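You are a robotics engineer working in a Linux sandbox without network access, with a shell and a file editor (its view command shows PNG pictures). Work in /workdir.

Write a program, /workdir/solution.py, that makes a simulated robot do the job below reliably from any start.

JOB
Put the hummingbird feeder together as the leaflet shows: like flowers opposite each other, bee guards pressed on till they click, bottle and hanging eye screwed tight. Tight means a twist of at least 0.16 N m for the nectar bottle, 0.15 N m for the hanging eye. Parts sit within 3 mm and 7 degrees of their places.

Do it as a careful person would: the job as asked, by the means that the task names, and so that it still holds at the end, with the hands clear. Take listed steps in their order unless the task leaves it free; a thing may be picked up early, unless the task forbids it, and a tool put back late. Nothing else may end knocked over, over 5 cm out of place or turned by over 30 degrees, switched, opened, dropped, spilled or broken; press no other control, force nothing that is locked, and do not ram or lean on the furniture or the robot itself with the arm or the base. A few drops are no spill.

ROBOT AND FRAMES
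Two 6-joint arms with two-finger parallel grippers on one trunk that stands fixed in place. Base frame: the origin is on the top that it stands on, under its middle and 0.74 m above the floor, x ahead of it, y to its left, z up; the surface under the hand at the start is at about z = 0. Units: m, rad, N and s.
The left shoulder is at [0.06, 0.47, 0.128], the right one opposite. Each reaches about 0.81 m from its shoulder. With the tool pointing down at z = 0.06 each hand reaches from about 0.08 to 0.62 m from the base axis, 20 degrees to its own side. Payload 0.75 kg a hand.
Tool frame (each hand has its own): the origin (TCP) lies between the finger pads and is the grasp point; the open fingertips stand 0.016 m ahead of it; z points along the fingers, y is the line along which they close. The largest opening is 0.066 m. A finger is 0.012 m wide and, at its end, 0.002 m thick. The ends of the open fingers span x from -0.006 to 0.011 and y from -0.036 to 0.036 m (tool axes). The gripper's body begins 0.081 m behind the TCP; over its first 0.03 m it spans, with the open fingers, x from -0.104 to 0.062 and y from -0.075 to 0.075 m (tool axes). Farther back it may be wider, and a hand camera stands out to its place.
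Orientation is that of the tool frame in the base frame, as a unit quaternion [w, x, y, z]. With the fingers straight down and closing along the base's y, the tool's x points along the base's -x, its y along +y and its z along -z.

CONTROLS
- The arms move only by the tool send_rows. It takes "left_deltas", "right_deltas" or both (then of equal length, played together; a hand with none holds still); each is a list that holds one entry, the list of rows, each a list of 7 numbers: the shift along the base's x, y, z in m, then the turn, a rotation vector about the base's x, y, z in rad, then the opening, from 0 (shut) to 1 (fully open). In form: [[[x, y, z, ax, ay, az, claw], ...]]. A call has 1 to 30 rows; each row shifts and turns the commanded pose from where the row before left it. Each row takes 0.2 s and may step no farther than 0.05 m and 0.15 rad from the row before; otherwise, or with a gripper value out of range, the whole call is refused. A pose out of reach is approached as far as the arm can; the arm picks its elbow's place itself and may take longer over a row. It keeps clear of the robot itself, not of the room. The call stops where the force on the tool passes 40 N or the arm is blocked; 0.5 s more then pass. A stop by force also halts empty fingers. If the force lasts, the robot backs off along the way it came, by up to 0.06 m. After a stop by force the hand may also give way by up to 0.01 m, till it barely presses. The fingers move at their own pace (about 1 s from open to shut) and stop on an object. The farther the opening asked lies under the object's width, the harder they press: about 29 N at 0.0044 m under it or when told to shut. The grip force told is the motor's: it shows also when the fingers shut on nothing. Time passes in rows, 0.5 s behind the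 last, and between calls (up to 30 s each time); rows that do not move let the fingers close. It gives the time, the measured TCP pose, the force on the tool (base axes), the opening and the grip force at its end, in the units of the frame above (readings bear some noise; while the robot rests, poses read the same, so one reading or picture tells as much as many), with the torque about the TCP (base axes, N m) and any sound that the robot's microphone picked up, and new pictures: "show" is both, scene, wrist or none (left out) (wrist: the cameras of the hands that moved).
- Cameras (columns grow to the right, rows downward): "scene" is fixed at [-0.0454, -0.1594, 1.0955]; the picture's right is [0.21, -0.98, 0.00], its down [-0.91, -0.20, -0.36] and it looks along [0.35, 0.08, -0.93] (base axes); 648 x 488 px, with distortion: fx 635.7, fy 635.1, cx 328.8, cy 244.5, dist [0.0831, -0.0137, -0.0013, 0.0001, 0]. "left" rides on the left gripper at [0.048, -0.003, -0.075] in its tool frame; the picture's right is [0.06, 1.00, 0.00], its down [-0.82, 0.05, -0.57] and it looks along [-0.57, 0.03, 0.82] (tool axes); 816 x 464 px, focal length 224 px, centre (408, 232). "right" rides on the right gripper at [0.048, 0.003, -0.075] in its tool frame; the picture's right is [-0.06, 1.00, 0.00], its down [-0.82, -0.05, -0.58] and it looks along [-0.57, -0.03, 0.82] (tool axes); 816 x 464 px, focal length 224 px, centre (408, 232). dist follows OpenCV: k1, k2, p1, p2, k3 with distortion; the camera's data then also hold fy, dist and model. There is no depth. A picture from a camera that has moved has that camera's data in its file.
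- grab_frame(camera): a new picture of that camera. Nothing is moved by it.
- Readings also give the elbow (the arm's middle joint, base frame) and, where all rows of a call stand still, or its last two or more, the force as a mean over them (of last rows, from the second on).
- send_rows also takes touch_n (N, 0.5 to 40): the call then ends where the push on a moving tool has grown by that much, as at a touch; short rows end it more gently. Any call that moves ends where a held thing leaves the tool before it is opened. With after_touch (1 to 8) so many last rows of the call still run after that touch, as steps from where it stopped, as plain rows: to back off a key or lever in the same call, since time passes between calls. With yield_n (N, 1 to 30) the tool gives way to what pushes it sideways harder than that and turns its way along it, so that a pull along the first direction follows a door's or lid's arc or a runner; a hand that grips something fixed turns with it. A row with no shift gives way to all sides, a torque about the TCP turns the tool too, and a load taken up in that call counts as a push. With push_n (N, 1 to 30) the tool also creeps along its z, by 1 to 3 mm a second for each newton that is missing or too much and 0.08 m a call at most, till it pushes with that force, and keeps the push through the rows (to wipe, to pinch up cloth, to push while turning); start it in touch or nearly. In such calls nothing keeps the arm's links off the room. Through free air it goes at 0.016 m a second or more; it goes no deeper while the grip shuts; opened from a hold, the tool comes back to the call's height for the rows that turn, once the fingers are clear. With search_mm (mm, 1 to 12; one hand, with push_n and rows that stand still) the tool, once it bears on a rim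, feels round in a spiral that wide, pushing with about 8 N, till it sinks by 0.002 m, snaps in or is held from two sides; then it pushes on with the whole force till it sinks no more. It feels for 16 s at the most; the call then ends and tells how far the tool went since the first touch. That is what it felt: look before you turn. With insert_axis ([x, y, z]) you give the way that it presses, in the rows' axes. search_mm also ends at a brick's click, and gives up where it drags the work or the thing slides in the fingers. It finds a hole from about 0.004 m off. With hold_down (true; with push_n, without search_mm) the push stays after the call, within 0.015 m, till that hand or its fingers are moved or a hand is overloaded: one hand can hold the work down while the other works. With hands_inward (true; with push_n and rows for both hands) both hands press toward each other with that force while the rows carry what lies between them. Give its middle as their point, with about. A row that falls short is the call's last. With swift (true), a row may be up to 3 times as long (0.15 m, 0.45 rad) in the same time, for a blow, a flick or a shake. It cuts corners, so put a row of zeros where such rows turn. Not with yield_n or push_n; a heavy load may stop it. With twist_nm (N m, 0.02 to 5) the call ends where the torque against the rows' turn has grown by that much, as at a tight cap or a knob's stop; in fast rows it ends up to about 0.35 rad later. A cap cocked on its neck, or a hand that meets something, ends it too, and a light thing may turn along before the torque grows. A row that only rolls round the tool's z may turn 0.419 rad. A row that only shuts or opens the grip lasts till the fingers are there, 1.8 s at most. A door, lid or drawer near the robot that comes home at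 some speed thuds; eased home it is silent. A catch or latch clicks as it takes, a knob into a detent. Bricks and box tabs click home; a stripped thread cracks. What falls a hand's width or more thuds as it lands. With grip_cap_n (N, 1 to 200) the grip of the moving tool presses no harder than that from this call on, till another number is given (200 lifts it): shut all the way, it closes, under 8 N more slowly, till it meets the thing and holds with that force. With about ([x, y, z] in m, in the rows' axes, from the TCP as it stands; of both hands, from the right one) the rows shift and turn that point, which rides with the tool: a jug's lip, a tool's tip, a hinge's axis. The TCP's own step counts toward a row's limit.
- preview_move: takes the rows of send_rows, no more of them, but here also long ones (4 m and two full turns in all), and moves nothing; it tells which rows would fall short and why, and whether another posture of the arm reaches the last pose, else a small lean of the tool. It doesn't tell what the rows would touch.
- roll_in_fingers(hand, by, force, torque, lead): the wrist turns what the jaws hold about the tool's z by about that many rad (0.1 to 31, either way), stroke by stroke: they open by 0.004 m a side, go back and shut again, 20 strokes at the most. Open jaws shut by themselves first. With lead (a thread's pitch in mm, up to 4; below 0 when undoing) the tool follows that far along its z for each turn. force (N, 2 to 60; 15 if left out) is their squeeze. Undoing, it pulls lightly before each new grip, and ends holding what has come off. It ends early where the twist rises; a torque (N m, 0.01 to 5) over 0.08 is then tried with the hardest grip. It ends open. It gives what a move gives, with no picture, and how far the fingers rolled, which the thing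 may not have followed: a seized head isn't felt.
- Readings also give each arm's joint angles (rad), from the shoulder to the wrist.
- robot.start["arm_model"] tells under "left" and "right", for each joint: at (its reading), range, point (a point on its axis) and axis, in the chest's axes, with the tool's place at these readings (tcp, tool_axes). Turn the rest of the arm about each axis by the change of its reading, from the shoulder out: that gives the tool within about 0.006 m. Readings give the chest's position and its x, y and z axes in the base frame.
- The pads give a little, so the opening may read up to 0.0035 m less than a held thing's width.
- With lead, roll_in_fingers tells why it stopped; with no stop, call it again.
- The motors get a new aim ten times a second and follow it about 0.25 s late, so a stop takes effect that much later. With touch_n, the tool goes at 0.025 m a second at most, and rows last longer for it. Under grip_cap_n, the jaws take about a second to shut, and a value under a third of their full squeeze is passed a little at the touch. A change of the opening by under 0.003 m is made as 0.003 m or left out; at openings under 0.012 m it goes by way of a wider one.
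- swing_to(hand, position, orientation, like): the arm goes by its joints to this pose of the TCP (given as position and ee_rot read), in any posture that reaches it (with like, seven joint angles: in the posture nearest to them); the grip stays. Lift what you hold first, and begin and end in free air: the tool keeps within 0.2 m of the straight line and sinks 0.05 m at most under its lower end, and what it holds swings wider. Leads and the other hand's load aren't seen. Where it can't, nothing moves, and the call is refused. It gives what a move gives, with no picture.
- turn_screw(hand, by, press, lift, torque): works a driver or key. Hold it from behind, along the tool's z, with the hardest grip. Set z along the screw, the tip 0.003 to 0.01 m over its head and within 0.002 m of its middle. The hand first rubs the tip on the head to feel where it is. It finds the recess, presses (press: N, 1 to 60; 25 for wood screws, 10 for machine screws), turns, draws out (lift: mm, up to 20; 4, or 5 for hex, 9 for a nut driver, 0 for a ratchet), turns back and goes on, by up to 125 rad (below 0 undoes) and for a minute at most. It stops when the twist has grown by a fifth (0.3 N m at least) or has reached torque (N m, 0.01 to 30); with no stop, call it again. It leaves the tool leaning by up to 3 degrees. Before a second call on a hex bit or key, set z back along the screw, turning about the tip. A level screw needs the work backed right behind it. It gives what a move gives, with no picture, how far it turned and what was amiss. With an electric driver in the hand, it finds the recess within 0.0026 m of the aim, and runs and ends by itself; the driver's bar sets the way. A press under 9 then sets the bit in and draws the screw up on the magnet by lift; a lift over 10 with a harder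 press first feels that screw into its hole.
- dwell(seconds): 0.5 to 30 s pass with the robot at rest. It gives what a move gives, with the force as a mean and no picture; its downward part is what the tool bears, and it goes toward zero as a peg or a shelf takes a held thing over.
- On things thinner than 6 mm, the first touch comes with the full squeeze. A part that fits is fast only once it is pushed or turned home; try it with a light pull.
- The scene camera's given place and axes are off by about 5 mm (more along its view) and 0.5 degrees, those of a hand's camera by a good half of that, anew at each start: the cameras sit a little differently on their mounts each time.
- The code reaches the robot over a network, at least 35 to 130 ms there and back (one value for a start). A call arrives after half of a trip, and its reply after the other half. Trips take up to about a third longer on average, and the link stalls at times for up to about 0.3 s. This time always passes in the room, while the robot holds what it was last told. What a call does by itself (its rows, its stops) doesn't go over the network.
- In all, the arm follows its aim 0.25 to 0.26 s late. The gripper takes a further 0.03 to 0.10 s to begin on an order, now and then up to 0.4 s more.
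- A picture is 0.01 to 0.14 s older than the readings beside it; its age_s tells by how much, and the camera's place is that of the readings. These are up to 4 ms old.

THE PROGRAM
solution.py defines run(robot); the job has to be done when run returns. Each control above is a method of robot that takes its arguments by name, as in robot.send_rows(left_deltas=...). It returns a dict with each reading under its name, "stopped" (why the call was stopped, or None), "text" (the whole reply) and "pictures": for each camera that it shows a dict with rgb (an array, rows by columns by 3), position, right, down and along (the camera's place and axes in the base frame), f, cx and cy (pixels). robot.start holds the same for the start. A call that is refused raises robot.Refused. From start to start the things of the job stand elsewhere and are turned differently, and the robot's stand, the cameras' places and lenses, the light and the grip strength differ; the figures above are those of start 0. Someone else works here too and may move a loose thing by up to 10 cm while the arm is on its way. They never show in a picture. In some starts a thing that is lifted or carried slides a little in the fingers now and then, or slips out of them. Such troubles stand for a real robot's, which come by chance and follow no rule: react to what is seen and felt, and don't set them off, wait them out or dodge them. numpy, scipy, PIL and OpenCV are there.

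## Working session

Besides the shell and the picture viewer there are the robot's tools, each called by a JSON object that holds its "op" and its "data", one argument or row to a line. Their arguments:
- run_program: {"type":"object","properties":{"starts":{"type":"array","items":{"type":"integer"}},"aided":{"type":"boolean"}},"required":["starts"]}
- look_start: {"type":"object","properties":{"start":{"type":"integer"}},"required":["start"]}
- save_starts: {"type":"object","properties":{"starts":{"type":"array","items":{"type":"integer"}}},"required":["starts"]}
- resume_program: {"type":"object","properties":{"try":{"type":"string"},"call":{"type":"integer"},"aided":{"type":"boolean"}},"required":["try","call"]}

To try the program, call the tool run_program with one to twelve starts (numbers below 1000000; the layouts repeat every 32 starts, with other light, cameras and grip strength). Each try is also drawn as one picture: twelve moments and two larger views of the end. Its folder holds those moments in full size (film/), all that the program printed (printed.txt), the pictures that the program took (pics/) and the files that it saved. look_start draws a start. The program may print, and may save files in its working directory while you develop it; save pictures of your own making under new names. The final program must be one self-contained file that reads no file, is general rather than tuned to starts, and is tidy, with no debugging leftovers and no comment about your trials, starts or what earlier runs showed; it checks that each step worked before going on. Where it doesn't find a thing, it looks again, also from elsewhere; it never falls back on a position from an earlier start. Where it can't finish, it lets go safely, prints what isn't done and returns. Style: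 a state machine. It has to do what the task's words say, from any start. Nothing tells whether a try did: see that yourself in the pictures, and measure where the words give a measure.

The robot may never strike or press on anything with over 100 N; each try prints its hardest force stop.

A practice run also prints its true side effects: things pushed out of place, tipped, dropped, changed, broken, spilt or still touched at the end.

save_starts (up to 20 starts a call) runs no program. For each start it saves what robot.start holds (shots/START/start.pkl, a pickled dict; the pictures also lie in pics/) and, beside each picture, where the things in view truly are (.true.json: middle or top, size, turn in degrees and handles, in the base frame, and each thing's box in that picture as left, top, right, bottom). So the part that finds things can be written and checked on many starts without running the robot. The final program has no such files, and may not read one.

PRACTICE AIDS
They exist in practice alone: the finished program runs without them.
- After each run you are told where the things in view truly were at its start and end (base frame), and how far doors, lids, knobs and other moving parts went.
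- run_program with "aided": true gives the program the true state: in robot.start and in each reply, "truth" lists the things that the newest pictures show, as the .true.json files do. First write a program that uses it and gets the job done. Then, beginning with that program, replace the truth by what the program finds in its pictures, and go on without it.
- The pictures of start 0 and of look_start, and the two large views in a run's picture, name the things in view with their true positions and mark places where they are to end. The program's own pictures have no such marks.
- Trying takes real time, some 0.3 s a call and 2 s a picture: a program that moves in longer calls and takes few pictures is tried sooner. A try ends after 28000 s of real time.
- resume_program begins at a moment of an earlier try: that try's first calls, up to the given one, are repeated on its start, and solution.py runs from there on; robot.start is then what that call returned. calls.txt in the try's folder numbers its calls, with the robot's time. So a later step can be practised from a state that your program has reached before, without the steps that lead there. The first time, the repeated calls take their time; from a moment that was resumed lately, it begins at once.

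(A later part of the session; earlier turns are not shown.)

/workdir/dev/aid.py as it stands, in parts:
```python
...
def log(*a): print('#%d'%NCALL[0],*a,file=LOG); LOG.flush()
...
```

{"op": "run_program", "data": {
  "starts": [1,2,9,15,16,18,19,20,21,23,24,25],
  "aided": true
}}

```text
start 1: the program ran to its end; ended at 810 s after 488 calls; force stops 0; side effects: none; picture: runs/025_start1/film.png
truly, at the start (base frame, m): feeder base middle [0.32, 0.0, 0.028], turned -90.0 degrees; perch ring middle [0.279, 0.307, 0.006], turned 16.0 degrees; white flower middle [0.189, 0.063, 0.006], turned -92.0 degrees; pink flower middle [0.434, -0.003, 0.006], turned -87.0 degrees; white flower middle [0.289, -0.239, 0.006], turned -82.0 degrees; pink flower middle [0.462, -0.368, 0.006], turned 122.0 degrees; ant moat middle [0.391, -0.326, 0.009], turned 92.0 degrees; bee guard middle [0.463, -0.283, 0.007], turned 41.0 degrees; bee guard middle [0.425, -0.055, 0.007], turned -99.0 degrees; bee guard middle [0.164, -0.135, 0.007], turned -56.0 degrees; bee guard middle [0.177, -0.055, 0.007], turned -160.0 degrees; nectar bottle middle [0.155, -0.335, 0.029], turned 155.0 degrees; hanging eye middle [0.346, -0.113, 0.008], turned -90.0 degrees; leaflet middle [0.625, -0.019, 0.133], turned -90.0 degrees; bottle holder middle [0.435, -0.19, 0.009], turned -90.0 degrees
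truly, at the end (base frame, m): feeder base middle [0.294, -0.109, 0.028], turned -127.0 degrees; perch ring middle [0.293, -0.109, 0.018], turned -42.0 degrees; white flower middle [0.302, -0.149, 0.051], turned 5.0 degrees; pink flower middle [0.346, -0.103, 0.04], turned -82.0 degrees; white flower middle [0.287, -0.056, 0.04], turned 74.0 degrees; pink flower middle [0.24, -0.116, 0.04], turned 170.0 degrees; ant moat middle [0.391, -0.326, 0.009], turned 92.0 degrees; bee guard middle [0.463, -0.283, 0.007], turned 41.0 degrees; bee guard middle [0.425, -0.055, 0.007], turned -99.0 degrees; bee guard middle [0.164, -0.135, 0.007], turned -56.0 degrees; bee guard middle [0.177, -0.055, 0.007], turned -160.0 degrees; nectar bottle middle [0.155, -0.335, 0.029], turned 155.0 degrees; hanging eye middle [0.08, -0.104, 0.008], turned -61.0 degrees; bottle holder middle [0.435, -0.19, 0.009], turned -90.0 degrees
RING: the perch ring is not where it was
FLOWERS: the white flower does not sit on its place
FLOWERS: the white flower still does not sit on its place
FLOWERS: the white flower still does not sit on its place
FLOWERS: the white flower still does not sit on its place
FLOWERS: the white flower still does not sit on its place
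FLOWERS: the white flower still does not sit on its place
FLOWERS: the white flower still does not sit on its place
Not done: bottle, ant moat, white flower, bee guard, hanging eye.

start 2: the program ran to its end; ended at 1210 s after 706 calls; force stops 0; side effects: none; picture: runs/025_start2/film.png
truly, at the start (base frame, m): feeder base middle [0.27, 0.05, 0.028], turned -90.0 degrees; perch ring middle [0.326, 0.274, 0.006], turned -106.0 degrees; white flower middle [0.114, -0.044, 0.006], turned 45.0 degrees; pink flower middle [0.408, -0.349, 0.006], turned -161.0 degrees; white flower middle [0.479, -0.193, 0.006], turned 121.0 degrees; pink flower middle [0.198, -0.214, 0.006], turned -83.0 degrees; ant moat middle [0.14, -0.335, 0.009], turned -67.0 degrees; bee guard middle [0.206, -0.12, 0.007], turned 98.0 degrees; bee guard middle [0.156, -0.165, 0.007], turned -45.0 degrees; bee guard middle [0.249, -0.152, 0.007], turned 45.0 degrees; bee guard middle [0.126, -0.122, 0.007], turned -77.0 degrees; nectar bottle middle [0.352, -0.194, 0.029], turned 135.0 degrees; hanging eye middle [0.397, 0.037, 0.008], turned -154.0 degrees; bottle holder middle [0.385, -0.14, 0.009], turned -90.0 degrees
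truly, at the end (base frame, m): feeder base middle [0.467, -0.392, 0.028], turned -131.0 degrees; perch ring middle [0.466, -0.392, 0.018], turned 94.0 degrees; white flower middle [0.462, -0.339, 0.04], turned -177.0 degrees; pink flower middle [0.414, -0.396, 0.04], turned -108.0 degrees; white flower middle [0.469, -0.444, 0.04], turned 150.0 degrees; pink flower middle [0.519, -0.388, 0.04], turned 130.0 degrees; ant moat middle [0.466, -0.392, 0.165], turned 96.0 degrees; bee guard middle [0.414, -0.395, 0.054], turned -67.0 degrees; bee guard middle [0.519, -0.389, 0.054], turned -39.0 degrees; bee guard middle [0.47, -0.445, 0.054], turned -40.0 degrees; bee guard middle [0.463, -0.339, 0.054], turned 18.0 degrees; nectar bottle middle [0.467, -0.392, 0.105], turned -74.0 degrees; hanging eye middle [0.467, -0.392, 0.19], turned 15.0 degrees; bottle holder middle [0.385, -0.14, 0.009], turned -90.0 degrees
MOAT: the ant moat is not where it was
EYE: the bottle's stud is not where it was
The feeder is put together.

start 9: the program ran to its end; ended at 1056 s after 663 calls; force stops 0; side effects: none; picture: runs/025_start9/film.png
truly, at the start (base frame, m): feeder base middle [0.214, -0.017, 0.028], turned -103.0 degrees; perch ring middle [0.312, 0.245, 0.006], turned -77.0 degrees; white flower middle [0.573, -0.254, 0.006], turned -49.0 degrees; pink flower middle [0.273, -0.401, 0.006], turned 13.0 degrees; white flower middle [0.226, -0.292, 0.006], turned -110.0 degrees; pink flower middle [0.181, -0.208, 0.006], turned 174.0 degrees; ant moat middle [0.443, -0.289, 0.009], turned -85.0 degrees; bee guard middle [0.455, 0.087, 0.007], turned -90.0 degrees; bee guard middle [0.349, -0.017, 0.007], turned -93.0 degrees; bee guard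 middle [0.373, -0.389, 0.007], turned 60.0 degrees; bee guard middle [0.227, -0.362, 0.007], turned -12.0 degrees; nectar bottle middle [0.429, -0.119, 0.029], turned -31.0 degrees; hanging eye middle [0.348, 0.047, 0.008], turned 171.0 degrees; bottle holder middle [0.435, -0.19, 0.009], turned -90.0 degrees
truly, at the end (base frame, m): feeder base middle [0.211, -0.059, 0.028], turned -119.0 degrees; perch ring middle [0.21, -0.058, 0.018], turned 152.0 degrees; white flower middle [0.195, -0.008, 0.04], turned 170.0 degrees; pink flower middle [0.159, -0.074, 0.04], turned -179.0 degrees; white flower middle [0.225, -0.109, 0.04], turned 126.0 degrees; pink flower middle [0.262, -0.043, 0.04], turned 72.0 degrees; ant moat middle [0.212, -0.06, 0.165], turned 108.0 degrees; bee guard middle [0.226, -0.11, 0.054], turned -173.0 degrees; bee guard middle [0.196, -0.008, 0.054], turned 99.0 degrees; bee guard middle [0.16, -0.073, 0.054], turned -107.0 degrees; bee guard middle [0.262, -0.044, 0.054], turned -30.0 degrees; nectar bottle middle [0.211, -0.059, 0.105], turned 18.0 degrees; hanging eye middle [0.211, -0.059, 0.19], turned -179.0 degrees; bottle holder middle [0.435, -0.19, 0.009], turned -90.0 degrees
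The feeder is put together.

start 15: the program ran to its end; ended at 1135 s after 720 calls; force stops 0; side effects: none; picture: runs/025_start15/film.png
truly, at the start (base frame, m): feeder base middle [0.299, 0.103, 0.028], turned 7.0 degrees; perch ring middle [0.303, 0.342, 0.006], turned -75.0 degrees; white flower middle [0.296, -0.023, 0.006], turned -50.0 degrees; pink flower middle [0.068, -0.09, 0.006], turned -163.0 degrees; white flower middle [0.318, -0.295, 0.006], turned 169.0 degrees; pink flower middle [0.208, -0.165, 0.006], turned 135.0 degrees; ant moat middle [0.458, -0.022, 0.009], turned 178.0 degrees; bee guard middle [0.241, -0.086, 0.007], turned 99.0 degrees; bee guard middle [0.238, -0.023, 0.007], turned -129.0 degrees; bee guard middle [0.321, -0.214, 0.007], turned 165.0 degrees; bee guard middle [0.151, -0.25, 0.007], turned -30.0 degrees; nectar bottle middle [0.318, -0.422, 0.029], turned -12.0 degrees; hanging eye middle [0.473, 0.083, 0.008], turned 114.0 degrees; bottle holder middle [0.435, -0.14, 0.009], turned -90.0 degrees; leaflet middle [0.625, 0.064, 0.133], turned -93.0 degrees
truly, at the end (base frame, m): feeder base middle [0.463, -0.306, 0.028], turned -75.0 degrees; perch ring middle [0.463, -0.306, 0.018], turned 105.0 degrees; white flower middle [0.436, -0.353, 0.04], turned -101.0 degrees; pink flower middle [0.418, -0.279, 0.04], turned 39.0 degrees; white flower middle [0.489, -0.259, 0.04], turned 114.0 degrees; pink flower middle [0.509, -0.333, 0.04], turned -49.0 degrees; ant moat middle [0.462, -0.307, 0.165], turned -62.0 degrees; bee guard middle [0.417, -0.28, 0.054], turned 32.0 degrees; bee guard middle [0.49, -0.26, 0.054], turned -136.0 degrees; bee guard middle [0.436, -0.352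, 0.054], turned 150.0 degrees; nectar bottle middle [0.463, -0.306, 0.105], turned -29.0 degrees; hanging eye middle [0.463, -0.306, 0.19], turned 112.0 degrees; bottle holder middle [0.435, -0.14, 0.009], turned -90.0 degrees
BOTTLE: something is in the bottle's way
EYE: the hanging eye is not where it was
The feeder is put together.

start 16: the program ran to its end; ended at 1070 s after 697 calls; force stops 0; side effects: none; picture: runs/025_start16/film.png
truly, at the start (base frame, m): feeder base middle [0.25, 0.001, 0.028], turned -1.0 degrees; perch ring middle [0.285, 0.314, 0.006], turned -14.0 degrees; white flower middle [0.216, -0.473, 0.006], turned -79.0 degrees; pink flower middle [0.129, -0.312, 0.006], turned -60.0 degrees; white flower middle [0.364, 0.018, 0.006], turned -83.0 degrees; pink flower middle [0.382, -0.397, 0.006], turned 8.0 degrees; ant moat middle [0.326, -0.165, 0.009], turned 60.0 degrees; bee guard middle [0.106, -0.214, 0.007], turned -42.0 degrees; bee guard middle [0.171, -0.141, 0.007], turned -148.0 degrees; bee guard middle [0.18, -0.335, 0.007], turned -16.0 degrees; bee guard middle [0.505, -0.111, 0.007], turned -115.0 degrees; nectar bottle middle [0.34, -0.236, 0.031], turned -165.0 degrees; hanging eye middle [0.445, 0.014, 0.008], turned -18.0 degrees; bottle holder middle [0.423, -0.198, 0.009], turned -90.0 degrees
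truly, at the end (base frame, m): feeder base middle [0.212, -0.061, 0.028], turned -66.0 degrees; perch ring middle [0.211, -0.061, 0.018], turned 70.0 degrees; white flower middle [0.193, -0.111, 0.04], turned 164.0 degrees; pink flower middle [0.261, -0.08, 0.04], turned -155.0 degrees; white flower middle [0.23, -0.011, 0.04], turned 162.0 degrees; pink flower middle [0.163, -0.042, 0.04], turned 55.0 degrees; ant moat middle [0.213, -0.061, 0.165], turned -129.0 degrees; bee guard middle [0.193, -0.111, 0.054], turned 127.0 degrees; bee guard middle [0.23, -0.012, 0.054], turned -74.0 degrees; bee guard middle [0.261, -0.08, 0.054], turned -90.0 degrees; bee guard middle [0.162, -0.043, 0.054], turned -149.0 degrees; nectar bottle middle [0.212, -0.061, 0.105], turned -29.0 degrees; hanging eye middle [0.212, -0.061, 0.19], turned -49.0 degrees; bottle holder middle [0.423, -0.198, 0.009], turned -90.0 degrees
EYE: the bottle's stud is not where it was
The feeder is put together.

start 18: the program ran to its end; ended at 1036 s after 625 calls; force stops 0; side effects: none; picture: runs/025_start18/film.png
truly, at the start (base frame, m): feeder base middle [0.292, 0.022, 0.028], turned -178.0 degrees; perch ring middle [0.244, 0.341, 0.006], turned -97.0 degrees; white flower middle [0.365, 0.147, 0.006], turned 80.0 degrees; pink flower middle [0.083, -0.127, 0.006], turned 89.0 degrees; white flower middle [0.285, -0.269, 0.006], turned 172.0 degrees; pink flower middle [0.438, -0.021, 0.006], turned 34.0 degrees; ant moat middle [0.46, -0.238, 0.009], turned -86.0 degrees; bee guard middle [0.1, 0.028, 0.007], turned -116.0 degrees; bee guard middle [0.34, -0.224, 0.007], turned -158.0 degrees; bee guard middle [0.249, -0.107, 0.007], turned -136.0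 degrees; bee guard middle [0.362, -0.393, 0.007], turned -96.0 degrees; nectar bottle middle [0.11, -0.166, 0.029], turned 147.0 degrees; hanging eye middle [0.173, -0.103, 0.008], turned -1.0 degrees; bottle holder middle [0.385, -0.14, 0.009], turned -90.0 degrees; leaflet middle [0.583, 0.034, 0.133], turned -90.0 degrees
truly, at the end (base frame, m): feeder base middle [0.493, -0.41, 0.028], turned -160.0 degrees; perch ring middle [0.493, -0.41, 0.018], turned 111.0 degrees; white flower middle [0.444, -0.387, 0.04], turned 122.0 degrees; pink flower middle [0.514, -0.362, 0.04], turned -162.0 degrees; white flower middle [0.542, -0.431, 0.04], turned 29.0 degrees; pink flower middle [0.471, -0.457, 0.04], turned 80.0 degrees; ant moat middle [0.493, -0.411, 0.165], turned 56.0 degrees; bee guard middle [0.444, -0.388, 0.054], turned 45.0 degrees; bee guard middle [0.515, -0.361, 0.054], turned -93.0 degrees; bee guard middle [0.47, -0.458, 0.054], turned 108.0 degrees; bee guard middle [0.541, -0.432, 0.054], turned -121.0 degrees; nectar bottle middle [0.493, -0.41, 0.105], turned -32.0 degrees; hanging eye middle [0.493, -0.41, 0.19], turned 89.0 degrees; bottle holder middle [0.385, -0.14, 0.009], turned -90.0 degrees
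EYE: the hanging eye is not where it was
The feeder is put together.

start 19: the program ran to its end; ended at 1020 s after 653 calls; force stops 0; side effects: none; picture: runs/025_start19/film.png
truly, at the start (base frame, m): feeder base middle [0.18, -0.024, 0.028], turned 80.0 degrees; perch ring middle [0.283, 0.261, 0.006], turned -101.0 degrees; white flower middle [0.493, -0.349, 0.006], turned -10.0 degrees; pink flower middle [0.336, -0.02, 0.006], turned -6.0 degrees; white flower middle [0.287, -0.378, 0.006], turned -38.0 degrees; pink flower middle [0.372, -0.075, 0.006], turned 1.0 degrees; ant moat middle [0.387, 0.06, 0.009], turned 116.0 degrees; bee guard middle [0.174, -0.196, 0.007], turned -5.0 degrees; bee guard middle [0.457, -0.019, 0.007], turned 75.0 degrees; bee guard middle [0.212, -0.166, 0.007], turned 15.0 degrees; bee guard middle [0.496, -0.136, 0.007], turned -92.0 degrees; nectar bottle middle [0.34, -0.23, 0.029], turned -69.0 degrees; hanging eye middle [0.454, -0.085, 0.008], turned -104.0 degrees; bottle holder middle [0.435, -0.19, 0.009], turned -90.0 degrees; leaflet middle [0.621, -0.028, 0.133], turned -91.0 degrees
truly, at the end (base frame, m): feeder base middle [0.176, -0.027, 0.028], turned 40.0 degrees; perch ring middle [0.175, -0.026, 0.018], turned 86.0 degrees; white flower middle [0.123, -0.022, 0.04], turned 87.0 degrees; pink flower middle [0.172, -0.079, 0.04], turned 71.0 degrees; white flower middle [0.229, -0.032, 0.04], turned -64.0 degrees; pink flower middle [0.18, 0.025, 0.04], turned -79.0 degrees; ant moat middle [0.177, -0.027, 0.165], turned 9.0 degrees; bee guard middle [0.171, -0.08, 0.054], turned -102.0 degrees; bee guard middle [0.123, -0.022, 0.054], turned -150.0 degrees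; bee guard middle [0.229, -0.032, 0.054], turned 12.0 degrees; bee guard middle [0.18, 0.026, 0.054], turned -157.0 degrees; nectar bottle middle [0.176, -0.027, 0.105], turned -2.0 degrees; hanging eye middle [0.176, -0.027, 0.19], turned 134.0 degrees; bottle holder middle [0.435, -0.19, 0.009], turned -90.0 degrees
RING: the perch ring is not where it was
EYE: the bottle's stud is not where it was
The feeder is put together.

start 20: the program ran to its end; ended at 1182 s after 708 calls; force stops 0; side effects: none; picture: runs/025_start20/film.png
truly, at the start (base frame, m): feeder base middle [0.233, 0.064, 0.028], turned -157.0 degrees; perch ring middle [0.294, 0.333, 0.006], turned -99.0 degrees; white flower middle [0.402, 0.048, 0.006], turned 180.0 degrees; pink flower middle [0.293, -0.245, 0.006], turned -6.0 degrees; white flower middle [0.185, -0.086, 0.006], turned -45.0 degrees; pink flower middle [0.374, -0.266, 0.006], turned -179.0 degrees; ant moat middle [0.581, -0.286, 0.009], turned 122.0 degrees; bee guard middle [0.246, -0.305, 0.007], turned -169.0 degrees; bee guard middle [0.305, -0.307, 0.007], turned -167.0 degrees; bee guard middle [0.079, -0.174, 0.007], turned 72.0 degrees; bee guard middle [0.166, -0.289, 0.007], turned -31.0 degrees; nectar bottle middle [0.314, -0.21, 0.029], turned -124.0 degrees; hanging eye middle [0.399, 0.126, 0.008], turned 23.0 degrees; leaflet middle [0.606, -0.004, 0.133], turned -86.0 degrees; bottle holder middle [0.435, -0.14, 0.009], turned -90.0 degrees
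truly, at the end (base frame, m): feeder base middle [0.464, -0.416, 0.028], turned -166.0 degrees; perch ring middle [0.464, -0.416, 0.018], turned 103.0 degrees; white flower middle [0.418, -0.389, 0.04], turned -97.0 degrees; pink flower middle [0.436, -0.461, 0.04], turned 149.0 degrees; white flower middle [0.509, -0.444, 0.04], turned 166.0 degrees; pink flower middle [0.492, -0.37, 0.04], turned 113.0 degrees; ant moat middle [0.463, -0.416, 0.165], turned 95.0 degrees; bee guard middle [0.509, -0.444, 0.054], turned 121.0 degrees; bee guard middle [0.419, -0.389, 0.054], turned -24.0 degrees; bee guard middle [0.436, -0.462, 0.054], turned -42.0 degrees; bee guard middle [0.492, -0.371, 0.054], turned -35.0 degrees; nectar bottle middle [0.464, -0.416, 0.105], turned 93.0 degrees; hanging eye middle [0.448, -0.395, 0.184], turned -134.0 degrees; bottle holder middle [0.435, -0.14, 0.009], turned -90.0 degrees
EYE: the fingers do not hold the hanging eye rightly
EYE: the hanging eye is not where it was
EYE: the hanging eye is not where it was
EYE: the hanging eye is not where it was
EYE: the hanging eye is not where it was
EYE: the hanging eye is not where it was
EYE: the hanging eye is not where it was
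Not done: hanging eye.

start 21: the program ran to its end; ended at 1106 s after 667 calls; force stops 0; side effects: none; picture: runs/025_start21/film.png
truly, at the start (base frame, m): feeder base middle [0.32, -0.05, 0.028], turned -90.0 degrees; perch ring middle [0.297, 0.197, 0.006], turned 72.0 degrees; white flower middle [0.382, -0.493, 0.006], turned 73.0 degrees; pink flower middle [0.447, 0.031, 0.006], turned -9.0 degrees; white flower middle [0.553, -0.373, 0.006], turned -91.0 degrees; pink flower middle [0.366, -0.383, 0.006], turned -41.0 degrees; ant moat middle [0.221, -0.313, 0.009], turned 175.0 degrees; bee guard middle [0.139, -0.121, 0.007], turned -156.0 degrees; bee guard middle [0.186, -0.142, 0.007], turned 176.0 degrees; bee guard middle [0.506, -0.352, 0.007], turned 162.0 degrees; bee guard middle [0.428, -0.357, 0.007], turned 30.0 degrees; nectar bottle middle [0.332, -0.325, 0.029], turned -112.0 degrees; hanging eye middle [0.327, -0.163, 0.008], turned 8.0 degrees; bottle holder middle [0.436, -0.24, 0.009], turned -90.0 degrees; leaflet middle [0.6, -0.056, 0.133], turned -93.0 degrees
truly, at the end (base frame, m): feeder base middle [0.323, -0.101, 0.028], turned -150.0 degrees; perch ring middle [0.323, -0.101, 0.018], turned 29.0 degrees; white flower middle [0.375, -0.117, 0.04], turned -37.0 degrees; pink flower middle [0.337, -0.051, 0.04], turned 166.0 degrees; white flower middle [0.273, -0.088, 0.04], turned -99.0 degrees; pink flower middle [0.31, -0.153, 0.04], turned -59.0 degrees; ant moat middle [0.323, -0.102, 0.165], turned -42.0 degrees; bee guard middle [0.337, -0.05, 0.054], turned -84.0 degrees; bee guard middle [0.374, -0.116, 0.054], turned 156.0 degrees; bee guard middle [0.272, -0.087, 0.054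], turned -64.0 degrees; bee guard middle [0.309, -0.153, 0.054], turned -60.0 degrees; nectar bottle middle [0.323, -0.101, 0.105], turned 90.0 degrees; hanging eye middle [0.323, -0.101, 0.19], turned -167.0 degrees; bottle holder middle [0.436, -0.24, 0.009], turned -90.0 degrees
RING: the left arm was stopped: stopped in row 6 (left hand): the held thing left the tool; the commanded pose is now the measured one
The feeder is put together.

start 23: the program ran to its end; ended at 1243 s after 774 calls; force stops 0; side effects: none; picture: runs/025_start23/film.png
truly, at the start (base frame, m): feeder base middle [0.221, 0.075, 0.028], turned -9.0 degrees; perch ring middle [0.332, 0.349, 0.006], turned 91.0 degrees; white flower middle [0.228, -0.192, 0.006], turned 156.0 degrees; pink flower middle [0.353, -0.146, 0.006], turned 38.0 degrees; white flower middle [0.439, 0.004, 0.006], turned 151.0 degrees; pink flower middle [0.401, 0.188, 0.006], turned 102.0 degrees; ant moat middle [0.343, -0.304, 0.009], turned -127.0 degrees; bee guard middle [0.179, -0.31, 0.007], turned 127.0 degrees; bee guard middle [0.289, -0.145, 0.007], turned -156.0 degrees; bee guard middle [0.175, -0.118, 0.007], turned -31.0 degrees; bee guard middle [0.302, -0.04, 0.007], turned -97.0 degrees; nectar bottle middle [0.375, -0.415, 0.029], turned 18.0 degrees; hanging eye middle [0.359, -0.011, 0.008], turned -82.0 degrees; bottle holder middle [0.435, -0.14, 0.009], turned -90.0 degrees; leaflet middle [0.616, -0.065, 0.133], turned -96.0 degrees
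truly, at the end (base frame, m): feeder base middle [0.153, -0.058, 0.028], turned -20.0 degrees; perch ring middle [0.152, -0.058, 0.018], turned 27.0 degrees; white flower middle [0.13, -0.01, 0.04], turned 170.0 degrees; pink flower middle [0.201, -0.036, 0.04], turned -65.0 degrees; white flower middle [0.176, -0.106, 0.04], turned 22.0 degrees; pink flower middle [0.106, -0.08, 0.04], turned 53.0 degrees; ant moat middle [0.154, -0.057, 0.165], turned 70.0 degrees; bee guard middle [0.202, -0.036, 0.054], turned 107.0 degrees; bee guard middle [0.175, -0.106, 0.054], turned 161.0 degrees; bee guard middle [0.131, -0.01, 0.054], turned 81.0 degrees; bee guard middle [0.105, -0.08, 0.054], turned 63.0 degrees; nectar bottle middle [0.153, -0.058, 0.105], turned 29.0 degrees; hanging eye middle [0.153, -0.058, 0.19], turned 5.0 degrees; bottle holder middle [0.435, -0.14, 0.009], turned -90.0 degrees
FLOWERS: the right arm was stopped: stopped in row 5 (right hand): the held thing left the tool; the commanded pose is now the measured one
FLOWERS: the white flower is not where it was
FLOWERS: the pink flower has slipped in the fingers
The feeder is put together.

start 24: the program ran to its end; ended at 1302 s after 600 calls; force stops 0; side effects: none; picture: runs/025_start24/film.png
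truly, at the start (base frame, m): feeder base middle [0.213, 0.041, 0.028], turned -138.0 degrees; perch ring middle [0.313, 0.42, 0.006], turned -120.0 degrees; white flower middle [0.328, -0.219, 0.006], turned -48.0 degrees; pink flower middle [0.373, 0.156, 0.006], turned -95.0 degrees; white flower middle [0.197, -0.176, 0.006], turned -100.0 degrees; pink flower middle [0.154, -0.292, 0.006], turned 49.0 degrees; ant moat middle [0.586, -0.295, 0.009], turned -125.0 degrees; bee guard middle [0.111, -0.225, 0.007], turned -155.0 degrees; bee guard middle [0.26, -0.216, 0.007], turned 32.0 degrees; bee guard middle [0.389, -0.209, 0.007], turned -142.0 degrees; bee guard middle [0.314, -0.299, 0.007], turned 179.0 degrees; nectar bottle middle [0.433, -0.032, 0.029], turned 22.0 degrees; hanging eye middle [0.441, 0.115, 0.008], turned 68.0 degrees; bottle holder middle [0.435, -0.14, 0.009], turned -90.0 degrees; leaflet middle [0.625, 0.058, 0.133], turned -89.0 degrees
truly, at the end (base frame, m): feeder base middle [0.189, -0.044, 0.028], turned -139.0 degrees; perch ring middle [0.189, -0.045, 0.018], turned 84.0 degrees; white flower middle [0.205, -0.095, 0.044], turned 123.0 degrees; pink flower middle [0.136, -0.04, 0.04], turned 137.0 degrees; white flower middle [0.193, 0.007, 0.04], turned -118.0 degrees; pink flower middle [0.243, -0.049, 0.04], turned -22.0 degrees; ant moat middle [0.586, -0.295, 0.009], turned -125.0 degrees; bee guard middle [0.111, -0.225, 0.007], turned -155.0 degrees; bee guard middle [0.26, -0.216, 0.007], turned 32.0 degrees; bee guard middle [0.389, -0.209, 0.007], turned -142.0 degrees; bee guard middle [0.314, -0.299, 0.007], turned 179.0 degrees; nectar bottle middle [0.433, -0.032, 0.029], turned 22.0 degrees; hanging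 eye middle [0.441, 0.115, 0.008], turned 68.0 degrees; bottle holder middle [0.435, -0.14, 0.009], turned -90.0 degrees
FLOWERS: the right arm was stopped: out of reach
FLOWERS: no loose pink flower or white flower is to be seen
FLOWERS: no loose pink flower or white flower is to be seen
FLOWERS: no loose pink flower or white flower is to be seen
FLOWERS: no loose pink flower or white flower is to be seen
FLOWERS: no loose pink flower or white flower is to be seen
FLOWERS: no loose pink flower or white flower is to be seen
Not done: bottle, ant moat, white flower, bee guard, hanging eye.

start 25: the program ran to its end; ended at 652 s after 386 calls; force stops 0; side effects: none; picture: runs/025_start25/film.png
truly, at the start (base frame, m): feeder base middle [0.173, -0.162, 0.028], turned -177.0 degrees; perch ring middle [0.349, 0.341, 0.006], turned -131.0 degrees; white flower middle [0.184, -0.017, 0.006], turned 73.0 degrees; pink flower middle [0.394, 0.11, 0.006], turned 42.0 degrees; white flower middle [0.288, -0.3, 0.006], turned 35.0 degrees; pink flower middle [0.394, -0.086, 0.006], turned 67.0 degrees; ant moat middle [0.14, -0.342, 0.009], turned -34.0 degrees; bee guard middle [0.395, -0.277, 0.007], turned -72.0 degrees; bee guard middle [0.272, -0.429, 0.007], turned 89.0 degrees; bee guard middle [0.243, -0.023, 0.007], turned -178.0 degrees; bee guard middle [0.344, -0.165, 0.007], turned -147.0 degrees; nectar bottle middle [0.468, -0.348, 0.029], turned -102.0 degrees; hanging eye middle [0.355, 0.016, 0.008], turned 48.0 degrees; bottle holder middle [0.435, -0.19, 0.009], turned -90.0 degrees; leaflet middle [0.622, -0.03, 0.133], turned -93.0 degrees
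truly, at the end (base frame, m): feeder base middle [0.131, -0.12, 0.028], turned -177.0 degrees; perch ring middle [0.132, -0.121, 0.018], turned -42.0 degrees; white flower middle [0.095, -0.159, 0.04], turned -165.0 degrees; pink flower middle [0.394, 0.11, 0.006], turned 42.0 degrees; white flower middle [0.167, -0.081, 0.04], turned -43.0 degrees; pink flower middle [0.171, -0.155, 0.04], turned 78.0 degrees; ant moat middle [0.14, -0.342, 0.009], turned -34.0 degrees; bee guard middle [0.395, -0.277, 0.007], turned -72.0 degrees; bee guard middle [0.272, -0.429, 0.007], turned 89.0 degrees; bee guard middle [0.243, -0.023, 0.007], turned -178.0 degrees; bee guard middle [0.344, -0.165, 0.007], turned -147.0 degrees; nectar bottle middle [0.468, -0.348, 0.029], turned -102.0 degrees; hanging eye middle [0.355, 0.016, 0.008], turned 48.0 degrees; bottle holder middle [0.435, -0.19, 0.009], turned -90.0 degrees
FLOWERS: the pink flower is not where it was
FLOWERS: the pink flower is not where it was
FLOWERS: the pink flower is not where it was
FLOWERS: the pink flower is not where it was
FLOWERS: the pink flower is not where it was
FLOWERS: the pink flower is not where it was
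FLOWERS: the pink flower is not where it was
Not done: bottle, ant moat, pink flower, bee guard, hanging eye.
```

```bash
cd /workdir; cat > dev/tr.sh <<'E'
# tr.sh run nth-trouble lines-before [filter]
grep -v "${4:-zzz}" /workdir/runs/$1/log.txt | cut -c1-165 | awk -v N=$2 -v B=$3 '{L[NR]=$0} /TROUBLE/{c++; if(c==N){for(i=NR-B;i<=NR;i++)print L[i]}}'
E
echo == 1; bash dev/tr.sh 025_start1 2 26; echo == 24; bash dev/tr.sh 025_start24 1 16; grep -A3 -m1 TROUBLE runs/025_start24/log.txt | tail -3 | cut -c1-200; echo == 25;  bash dev/tr.sh 025_start25 1 7;  bash dev/tr.sh 025_start25 2 7
```

```text
== 1
#257      fit base 0.97/157 [ 0.4 -0.1  1.9] [ 0.1  0.3 -0.2]
#260     settled 3 [ 0.4  0.1 -0.2]
#261      fit white 0.60/119 [-0.  -0.1 -0.2] [ 0.1 -0.  -0. ]
#261      fit white 0.57/115 [0.2 0.1 2.6] [-1.9 -0.3 -0.8]
#261      fit white 0.53/122 [-0.2  0.2 -1.6] [1.4 0.1 1. ]
#261      fit white 0.51/108 [0.1 0.7 3.9] [-3.5 -0.3 -0.9]
#261      fit white 0.43/127 [-0.  -0.1 -2.7] [0.7 0.2 1.8]
#261      fit white 0.29/108 [0.3 0.6 3.9] [-5.2 -0.4  1.7]
#261      fit white 0.34/125 [-0.3  0.7 -1.5] [0.3 0.1 1.3]
#261      fit white 0.38/101 [-0.5  2.9 -2.6] [ 1.8  0.2 -0.5]
#261      fit white 0.22/114 [ 0.   0.9 -2.8] [-1.1 -0.   0.7]
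#261      fit base 0.96/167 [-0.   0.   1.6] [0.1 0.3 0. ]
#265     down 4 [ 0.5  1.9 -9.1] short 2.0 14.3
#266      fit white 0.63/119 [-0.2  0.5  2.2] [-2.6 -0.3  0. ]
#266     slipped False [ 0.5 -0.1 -2.2] 3
#266   in [ 0.8  2.6 -2.8] [-2.3 -2.3 14.3]
#268     down 2 [ -1.8   1.6 -16.8] short 0.4 10.6
#268   let go [ 296.7 -155.9   36.9] [ 1.1  1.9 10.6]
#271      fit base 0.92/176 [ 0.6 -2.7  1.3] [ 0.   0.3 -0.8]
#271      fit white 0.10/124 [ 1.1 -0.3  3. ] [ 0.4  1.2 -4. ]
#271      fit white 0.11/121 [-1.3 -0.2 -0.4] [ 0.1 -2.2 -0.1]
#271      fit white 0.11/122 [ 1.1 -0.  -0.1] [0.2 1.6 3.2]
#273      fit base 0.95/191 [ 1.  -2.6  1.7] [ 0.1  0.3 -0.8]
#273      fit white 0.05/114 [ 0.2 -0.4  2. ] [0.7 0.3 1.6]
#273      fit white 0.13/113 [-0.7 -0.9  4.9] [ 1.1 -0.8  8.2]
#273      fit white 0.15/110 [ 0.4 -0.3  1.8] [ 0.5  0.3 -3.8]
#273 TROUBLE the white flower does not sit on its place
== 24
#158     settled 1 [-0.4 -0.  -0.2]
#161     down 3 [ 0.6  2.  -7.5] short 3.3 13.4
#162      fit white 0.65/103 [ 0.1 -0.1  0.2] [ 0.1  0.1 -0.2]
#162     slipped False [0. 0. 0.] 0
#165      fit white 0.63/106 [ 0.1 -0.1  0.1] [0.1 0.1 0.2]
#165      fit base 0.93/194 [0.1 0.4 0.7] [ 0.2 -0.1 -0. ]
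#166     settled 1 [-0.2 -0.3  0.4]
#167      fit white 0.66/104 [ 0.1 -0.1  0. ] [0.3 0.2 0.2]
#167      fit base 0.95/176 [ 0.1 -0.2  1.3] [ 0.1 -0.   0.1]
#171     down 4 [ 0.6  2.1 -8.4] short 2.2 19.5
#172      fit white 0.68/108 [-0.3 -0.1  1.1] [-0.2 -0.1  1. ]
#172     slipped False [0. 0. 0.] 0
#172   in [ 0.1  2.1 -4.8] [ 1.   1.2 19.5]
#173     down 1 [ 0.5  3.3 -2. ] short 13.2 24.4
#173   let go [188.6 -94.3  49.5] [ 0.9  3.5 24.4]
#174    ! right hand out of reach, approached as far as the arm can: row 1 (row 1: the arm can't take that pose from this posture; short by 0.0 m and 0.052 rad)
#174 TROUBLE the right arm was stopped: out of reach
#205 survey bas(186 -45) bot(433 -35 lying) ant(579 -297) pin(371 153) bee(386 -211) bee(257 -217) bee(312 -299) bee(110 -226) han(438 112 lying)
#213 survey bas(187 -47) bot(430 -33 lying) ant(584 -294) pin(370 153) bee(386 -211) bee(257 -217) bee(312 -299) bee(110 -226) han(438 112 lying)
#239 survey bas(187 -47) bot(430 -33 lying) ant(584 -294) pin(371 153) bee(386 -211) bee(257 -217) bee(312 -300) bee(109 -225) han(439 111 lying)
== 25
#194      fit pink 0.76/131 [0.  0.1 0.4] [  1.4  -0.4 -23.3]
#194      fit pink 0.76/128 [-0.1 -0.2  0.1] [ 0.1  1.  23.3]
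#194   ON pink flower T(171 -155 z34 yaw78 tilt0) T(131 -120 z0 yaw-177 tilt0)
#194 TAKE pink flower right score 3.0 [396.1 110.2] -> [103.  -83.9  55. ] tilts 24 24
#196      fit pink 0.12/91 [ 0.8  1.4 -0. ] [-0.   0.   8.7]
#196      fit pink 0.18/89 [ 9.  -2.3 -0. ] [ 0.  -0.  18.6]
#196      fit pink 0.23/93 [ 6.3 -5.4  0.2] [-0.  -0.  22.9]
#196 TROUBLE the pink flower is not where it was
#196      fit pink 0.23/93 [ 6.3 -5.4  0.2] [-0.  -0.  22.9]
#196 TROUBLE the pink flower is not where it was
#225 survey bas(138 -119) bot(472 -355 lying) ant(141 -341) pin(396 110) bee(244 -24) bee(351 -169) bee(401 -282) bee(271 -432) han(366 11 lying)
#225 TAKE pink flower right score 2.4 [396.2 110.4] -> [100.3 -83.6  55. ] tilts 24 24
#227      fit pink 0.11/91 [1.2 1.3 0. ] [-0.  -0.   7.8]
#227      fit pink 0.11/93 [ 5.6 -3.6  0.1] [-0.   0.   6.4]
#227      fit pink 0.21/95 [ 6.7 -5.8  0. ] [-0.  -0.  22.1]
#227 TROUBLE the pink flower is not where it was
```

```bash
cd /workdir; echo == 20; bash dev/tr.sh 025_start20 1 30 "fit "; bash dev/tr.sh 025_start20 2 5; echo == 15; bash dev/tr.sh 025_start15 1 12;  echo == 23; bash dev/tr.sh 025_start23 3 12
```

```text
== 20
#457     settled 1 [-0.8 -0.  -0.8]
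#460   held [ 0.2 -0.   1.8] w 0.0532 13.4 T(581 -285 z18 yaw122 tilt1)
#465     settled 3 [ 0.1 -0.5 -0.1]
#466     down 1 [ -0.8   0.3 -13.1] short -2.2 6.9
#467     slipped False [0. 0. 0.] 0
#467   in [-0.8 -0.1 -9.2] [3.5 1.7 6.9]
#468     down 1 [ 1.  -0.1 -9.7] short -0.8 5.9
#468   let go [ 462.8 -404.2  156. ] [2.7 0.6 5.9]
#471   ON ant moat T(459 -407 z156 yaw97 tilt0) T(459 -406 z0 yaw-164 tilt0)
#471 TAKE hanging eye left score 2.3 [395.5 129.4] -> [ 299.3 -116.7    3.3] tilts 24 64
#474   seen [395.8 128.9] T(399 126 z-9 yaw23 tilt104)
#476   seen [395.7 128.9] T(399 126 z-9 yaw23 tilt104)
#478     settled 2 [-0.   0.3 -0.8]
#482   held [-1.1 -0.7  1.4] w 0.0325 26.8 T(400 125 z17 yaw25 tilt103)
#485     down 1 [ -4.2  -3.7 -22.6] short 0.6 4.5
#485   let go [ 294.8 -118.7    3.9] [-0.3 -3.2  4.5]
#488   seen [ 294.7 -119.2] T(291 -117 z0 yaw59 tilt0)
#488 TAKE hanging eye right score 5.0 [ 294.7 -119.2] -> [ 465.4 -404.3  175. ] tilts 0 0
#491   seen [ 290.9 -117.2] T(291 -117 z0 yaw59 tilt0)
#493   seen [ 290.  -117.3] T(291 -117 z0 yaw59 tilt0)
#494     settled 1 [ 1.1  0.4 -1.3]
#498   held [-3.1 -0.8  3. ] w 0.0053 26.8 T(291 -115 z21 yaw57 tilt0)
#502     settled 2 [0.6 0.4 0.1]
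#503     down 1 [ 0.5  0.4 -7.3] short -0.1 7.4
#504     slipped False [0. 0. 0.] 0
#504   in [ 1.1  0.6 -3.2] [9.3 1.4 7.4]
#505     bear 9 [ 466.  -405.4  211.5] roll -2.56 lag 0.003 [11.7  0.8 16.8] -0.02 0.0039
#507     bear 9 [ 465.3 -400.6  211.3] roll 2.69 lag 0.011 [ 8.4  3.4 12.5] 0.07 0.0036
#508     bear 0 [ 465.1 -400.6  211.4] roll 2.69 lag -0.002 [-1.2  0.9 -4.4] -0.03 0.0036
#510     bear 0 [ 463.3 -402.6  212.7] roll -0.44 lag -0.008 [-6.5 -1.6 -7.7] -0.01 0.0459
#511 TROUBLE the fingers do not hold the hanging eye rightly
#511 TROUBLE the fingers do not hold the hanging eye rightly
#541 survey bas(469 -414)
#543      fit black 0.35/88 [-0.9 -0.1 -0.1] [-0.  0. -2.]
#543   seen [ 468.5 -414.2] T(448 -395 z156 yaw-134 tilt51)
#545      fit black 0.27/93 [ 0.1 -1.3  0. ] [ 0.  -0.  -9.6]
#545 TROUBLE the hanging eye is not where it was
== 15
#365      fit base 1.00/95 [ 0.  -0.1  3.1] [ 0. -0.  0.]
#366     down 1 [-0.7  0.1 -1.2] short 7.5 20.7
#367      fit glossy red 0.71/143 [-0.5 -0.1  0.1] [0.  0.2 0.2]
#367     slipped False [0. 0. 0.] 0
#370      fit glossy red 0.67/144 [-0.5  0.1  0.1] [0.  0.2 0. ]
#370      fit base 1.00/92 [0.1 0.5 2.2] [ 0. -0. -0.]
#374     settled 4 [0.4 0.1 0. ]
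#375      fit glossy red 0.65/142 [ 0.4 -0.5 -0.1] [-0.2 -0.2  0.2]
#375      fit base 0.99/97 [ 0.1 -0.1  2.8] [ 0.  -0.   0.3]
#376     down 1 [-0.3 -0.1 -1.8] short 7.7 19.0
#377      fit glossy red 0.67/140 [ 0.4 -0.4 -0. ] [-0.2 -0.1  0.1]
#377     slipped False [0. 0. 0.] 0
#378 TROUBLE something is in the bottle's way
== 23
#314     settled 2 [0.1 0.4 0.5]
#318      fit pink 0.98/110 [ 1.1  0.  -0.4] [0.1 0.1 0. ]
#318   held [ 1.5 -1.1  0.5] w 0.034 24.9 T(282 76 z10 yaw101 tilt2)
#320      fit pink 0.91/109 [ 0.3 -0.   0.1] [ 0.4 -0.6 -0.1]
#320      fit base 0.46/149 [ 0.2 -0.1 -2.2] [-0.1 -0.   0.1]
#325     settled 5 [-0.1 -0.   1.3]
#326      fit pink 0.85/113 [0.6 0.2 0.2] [-0.4  1.1  0.8]
#326      fit base 0.49/148 [-0.3  0.2 -5. ] [-0.  -0.   2.2]
#327     settled 1 [-0.2  0.1  1.3]
#328     down 1 [ 1.   1.8 -3. ] short 9.3 20.7
#329      fit pink 0.70/113 [0.9 0.3 3. ] [-1.2  3.   2. ]
#329     slipped True [ 0.4  0.1 -3.2] 3
#330 TROUBLE the pink flower has slipped in the fingers
```

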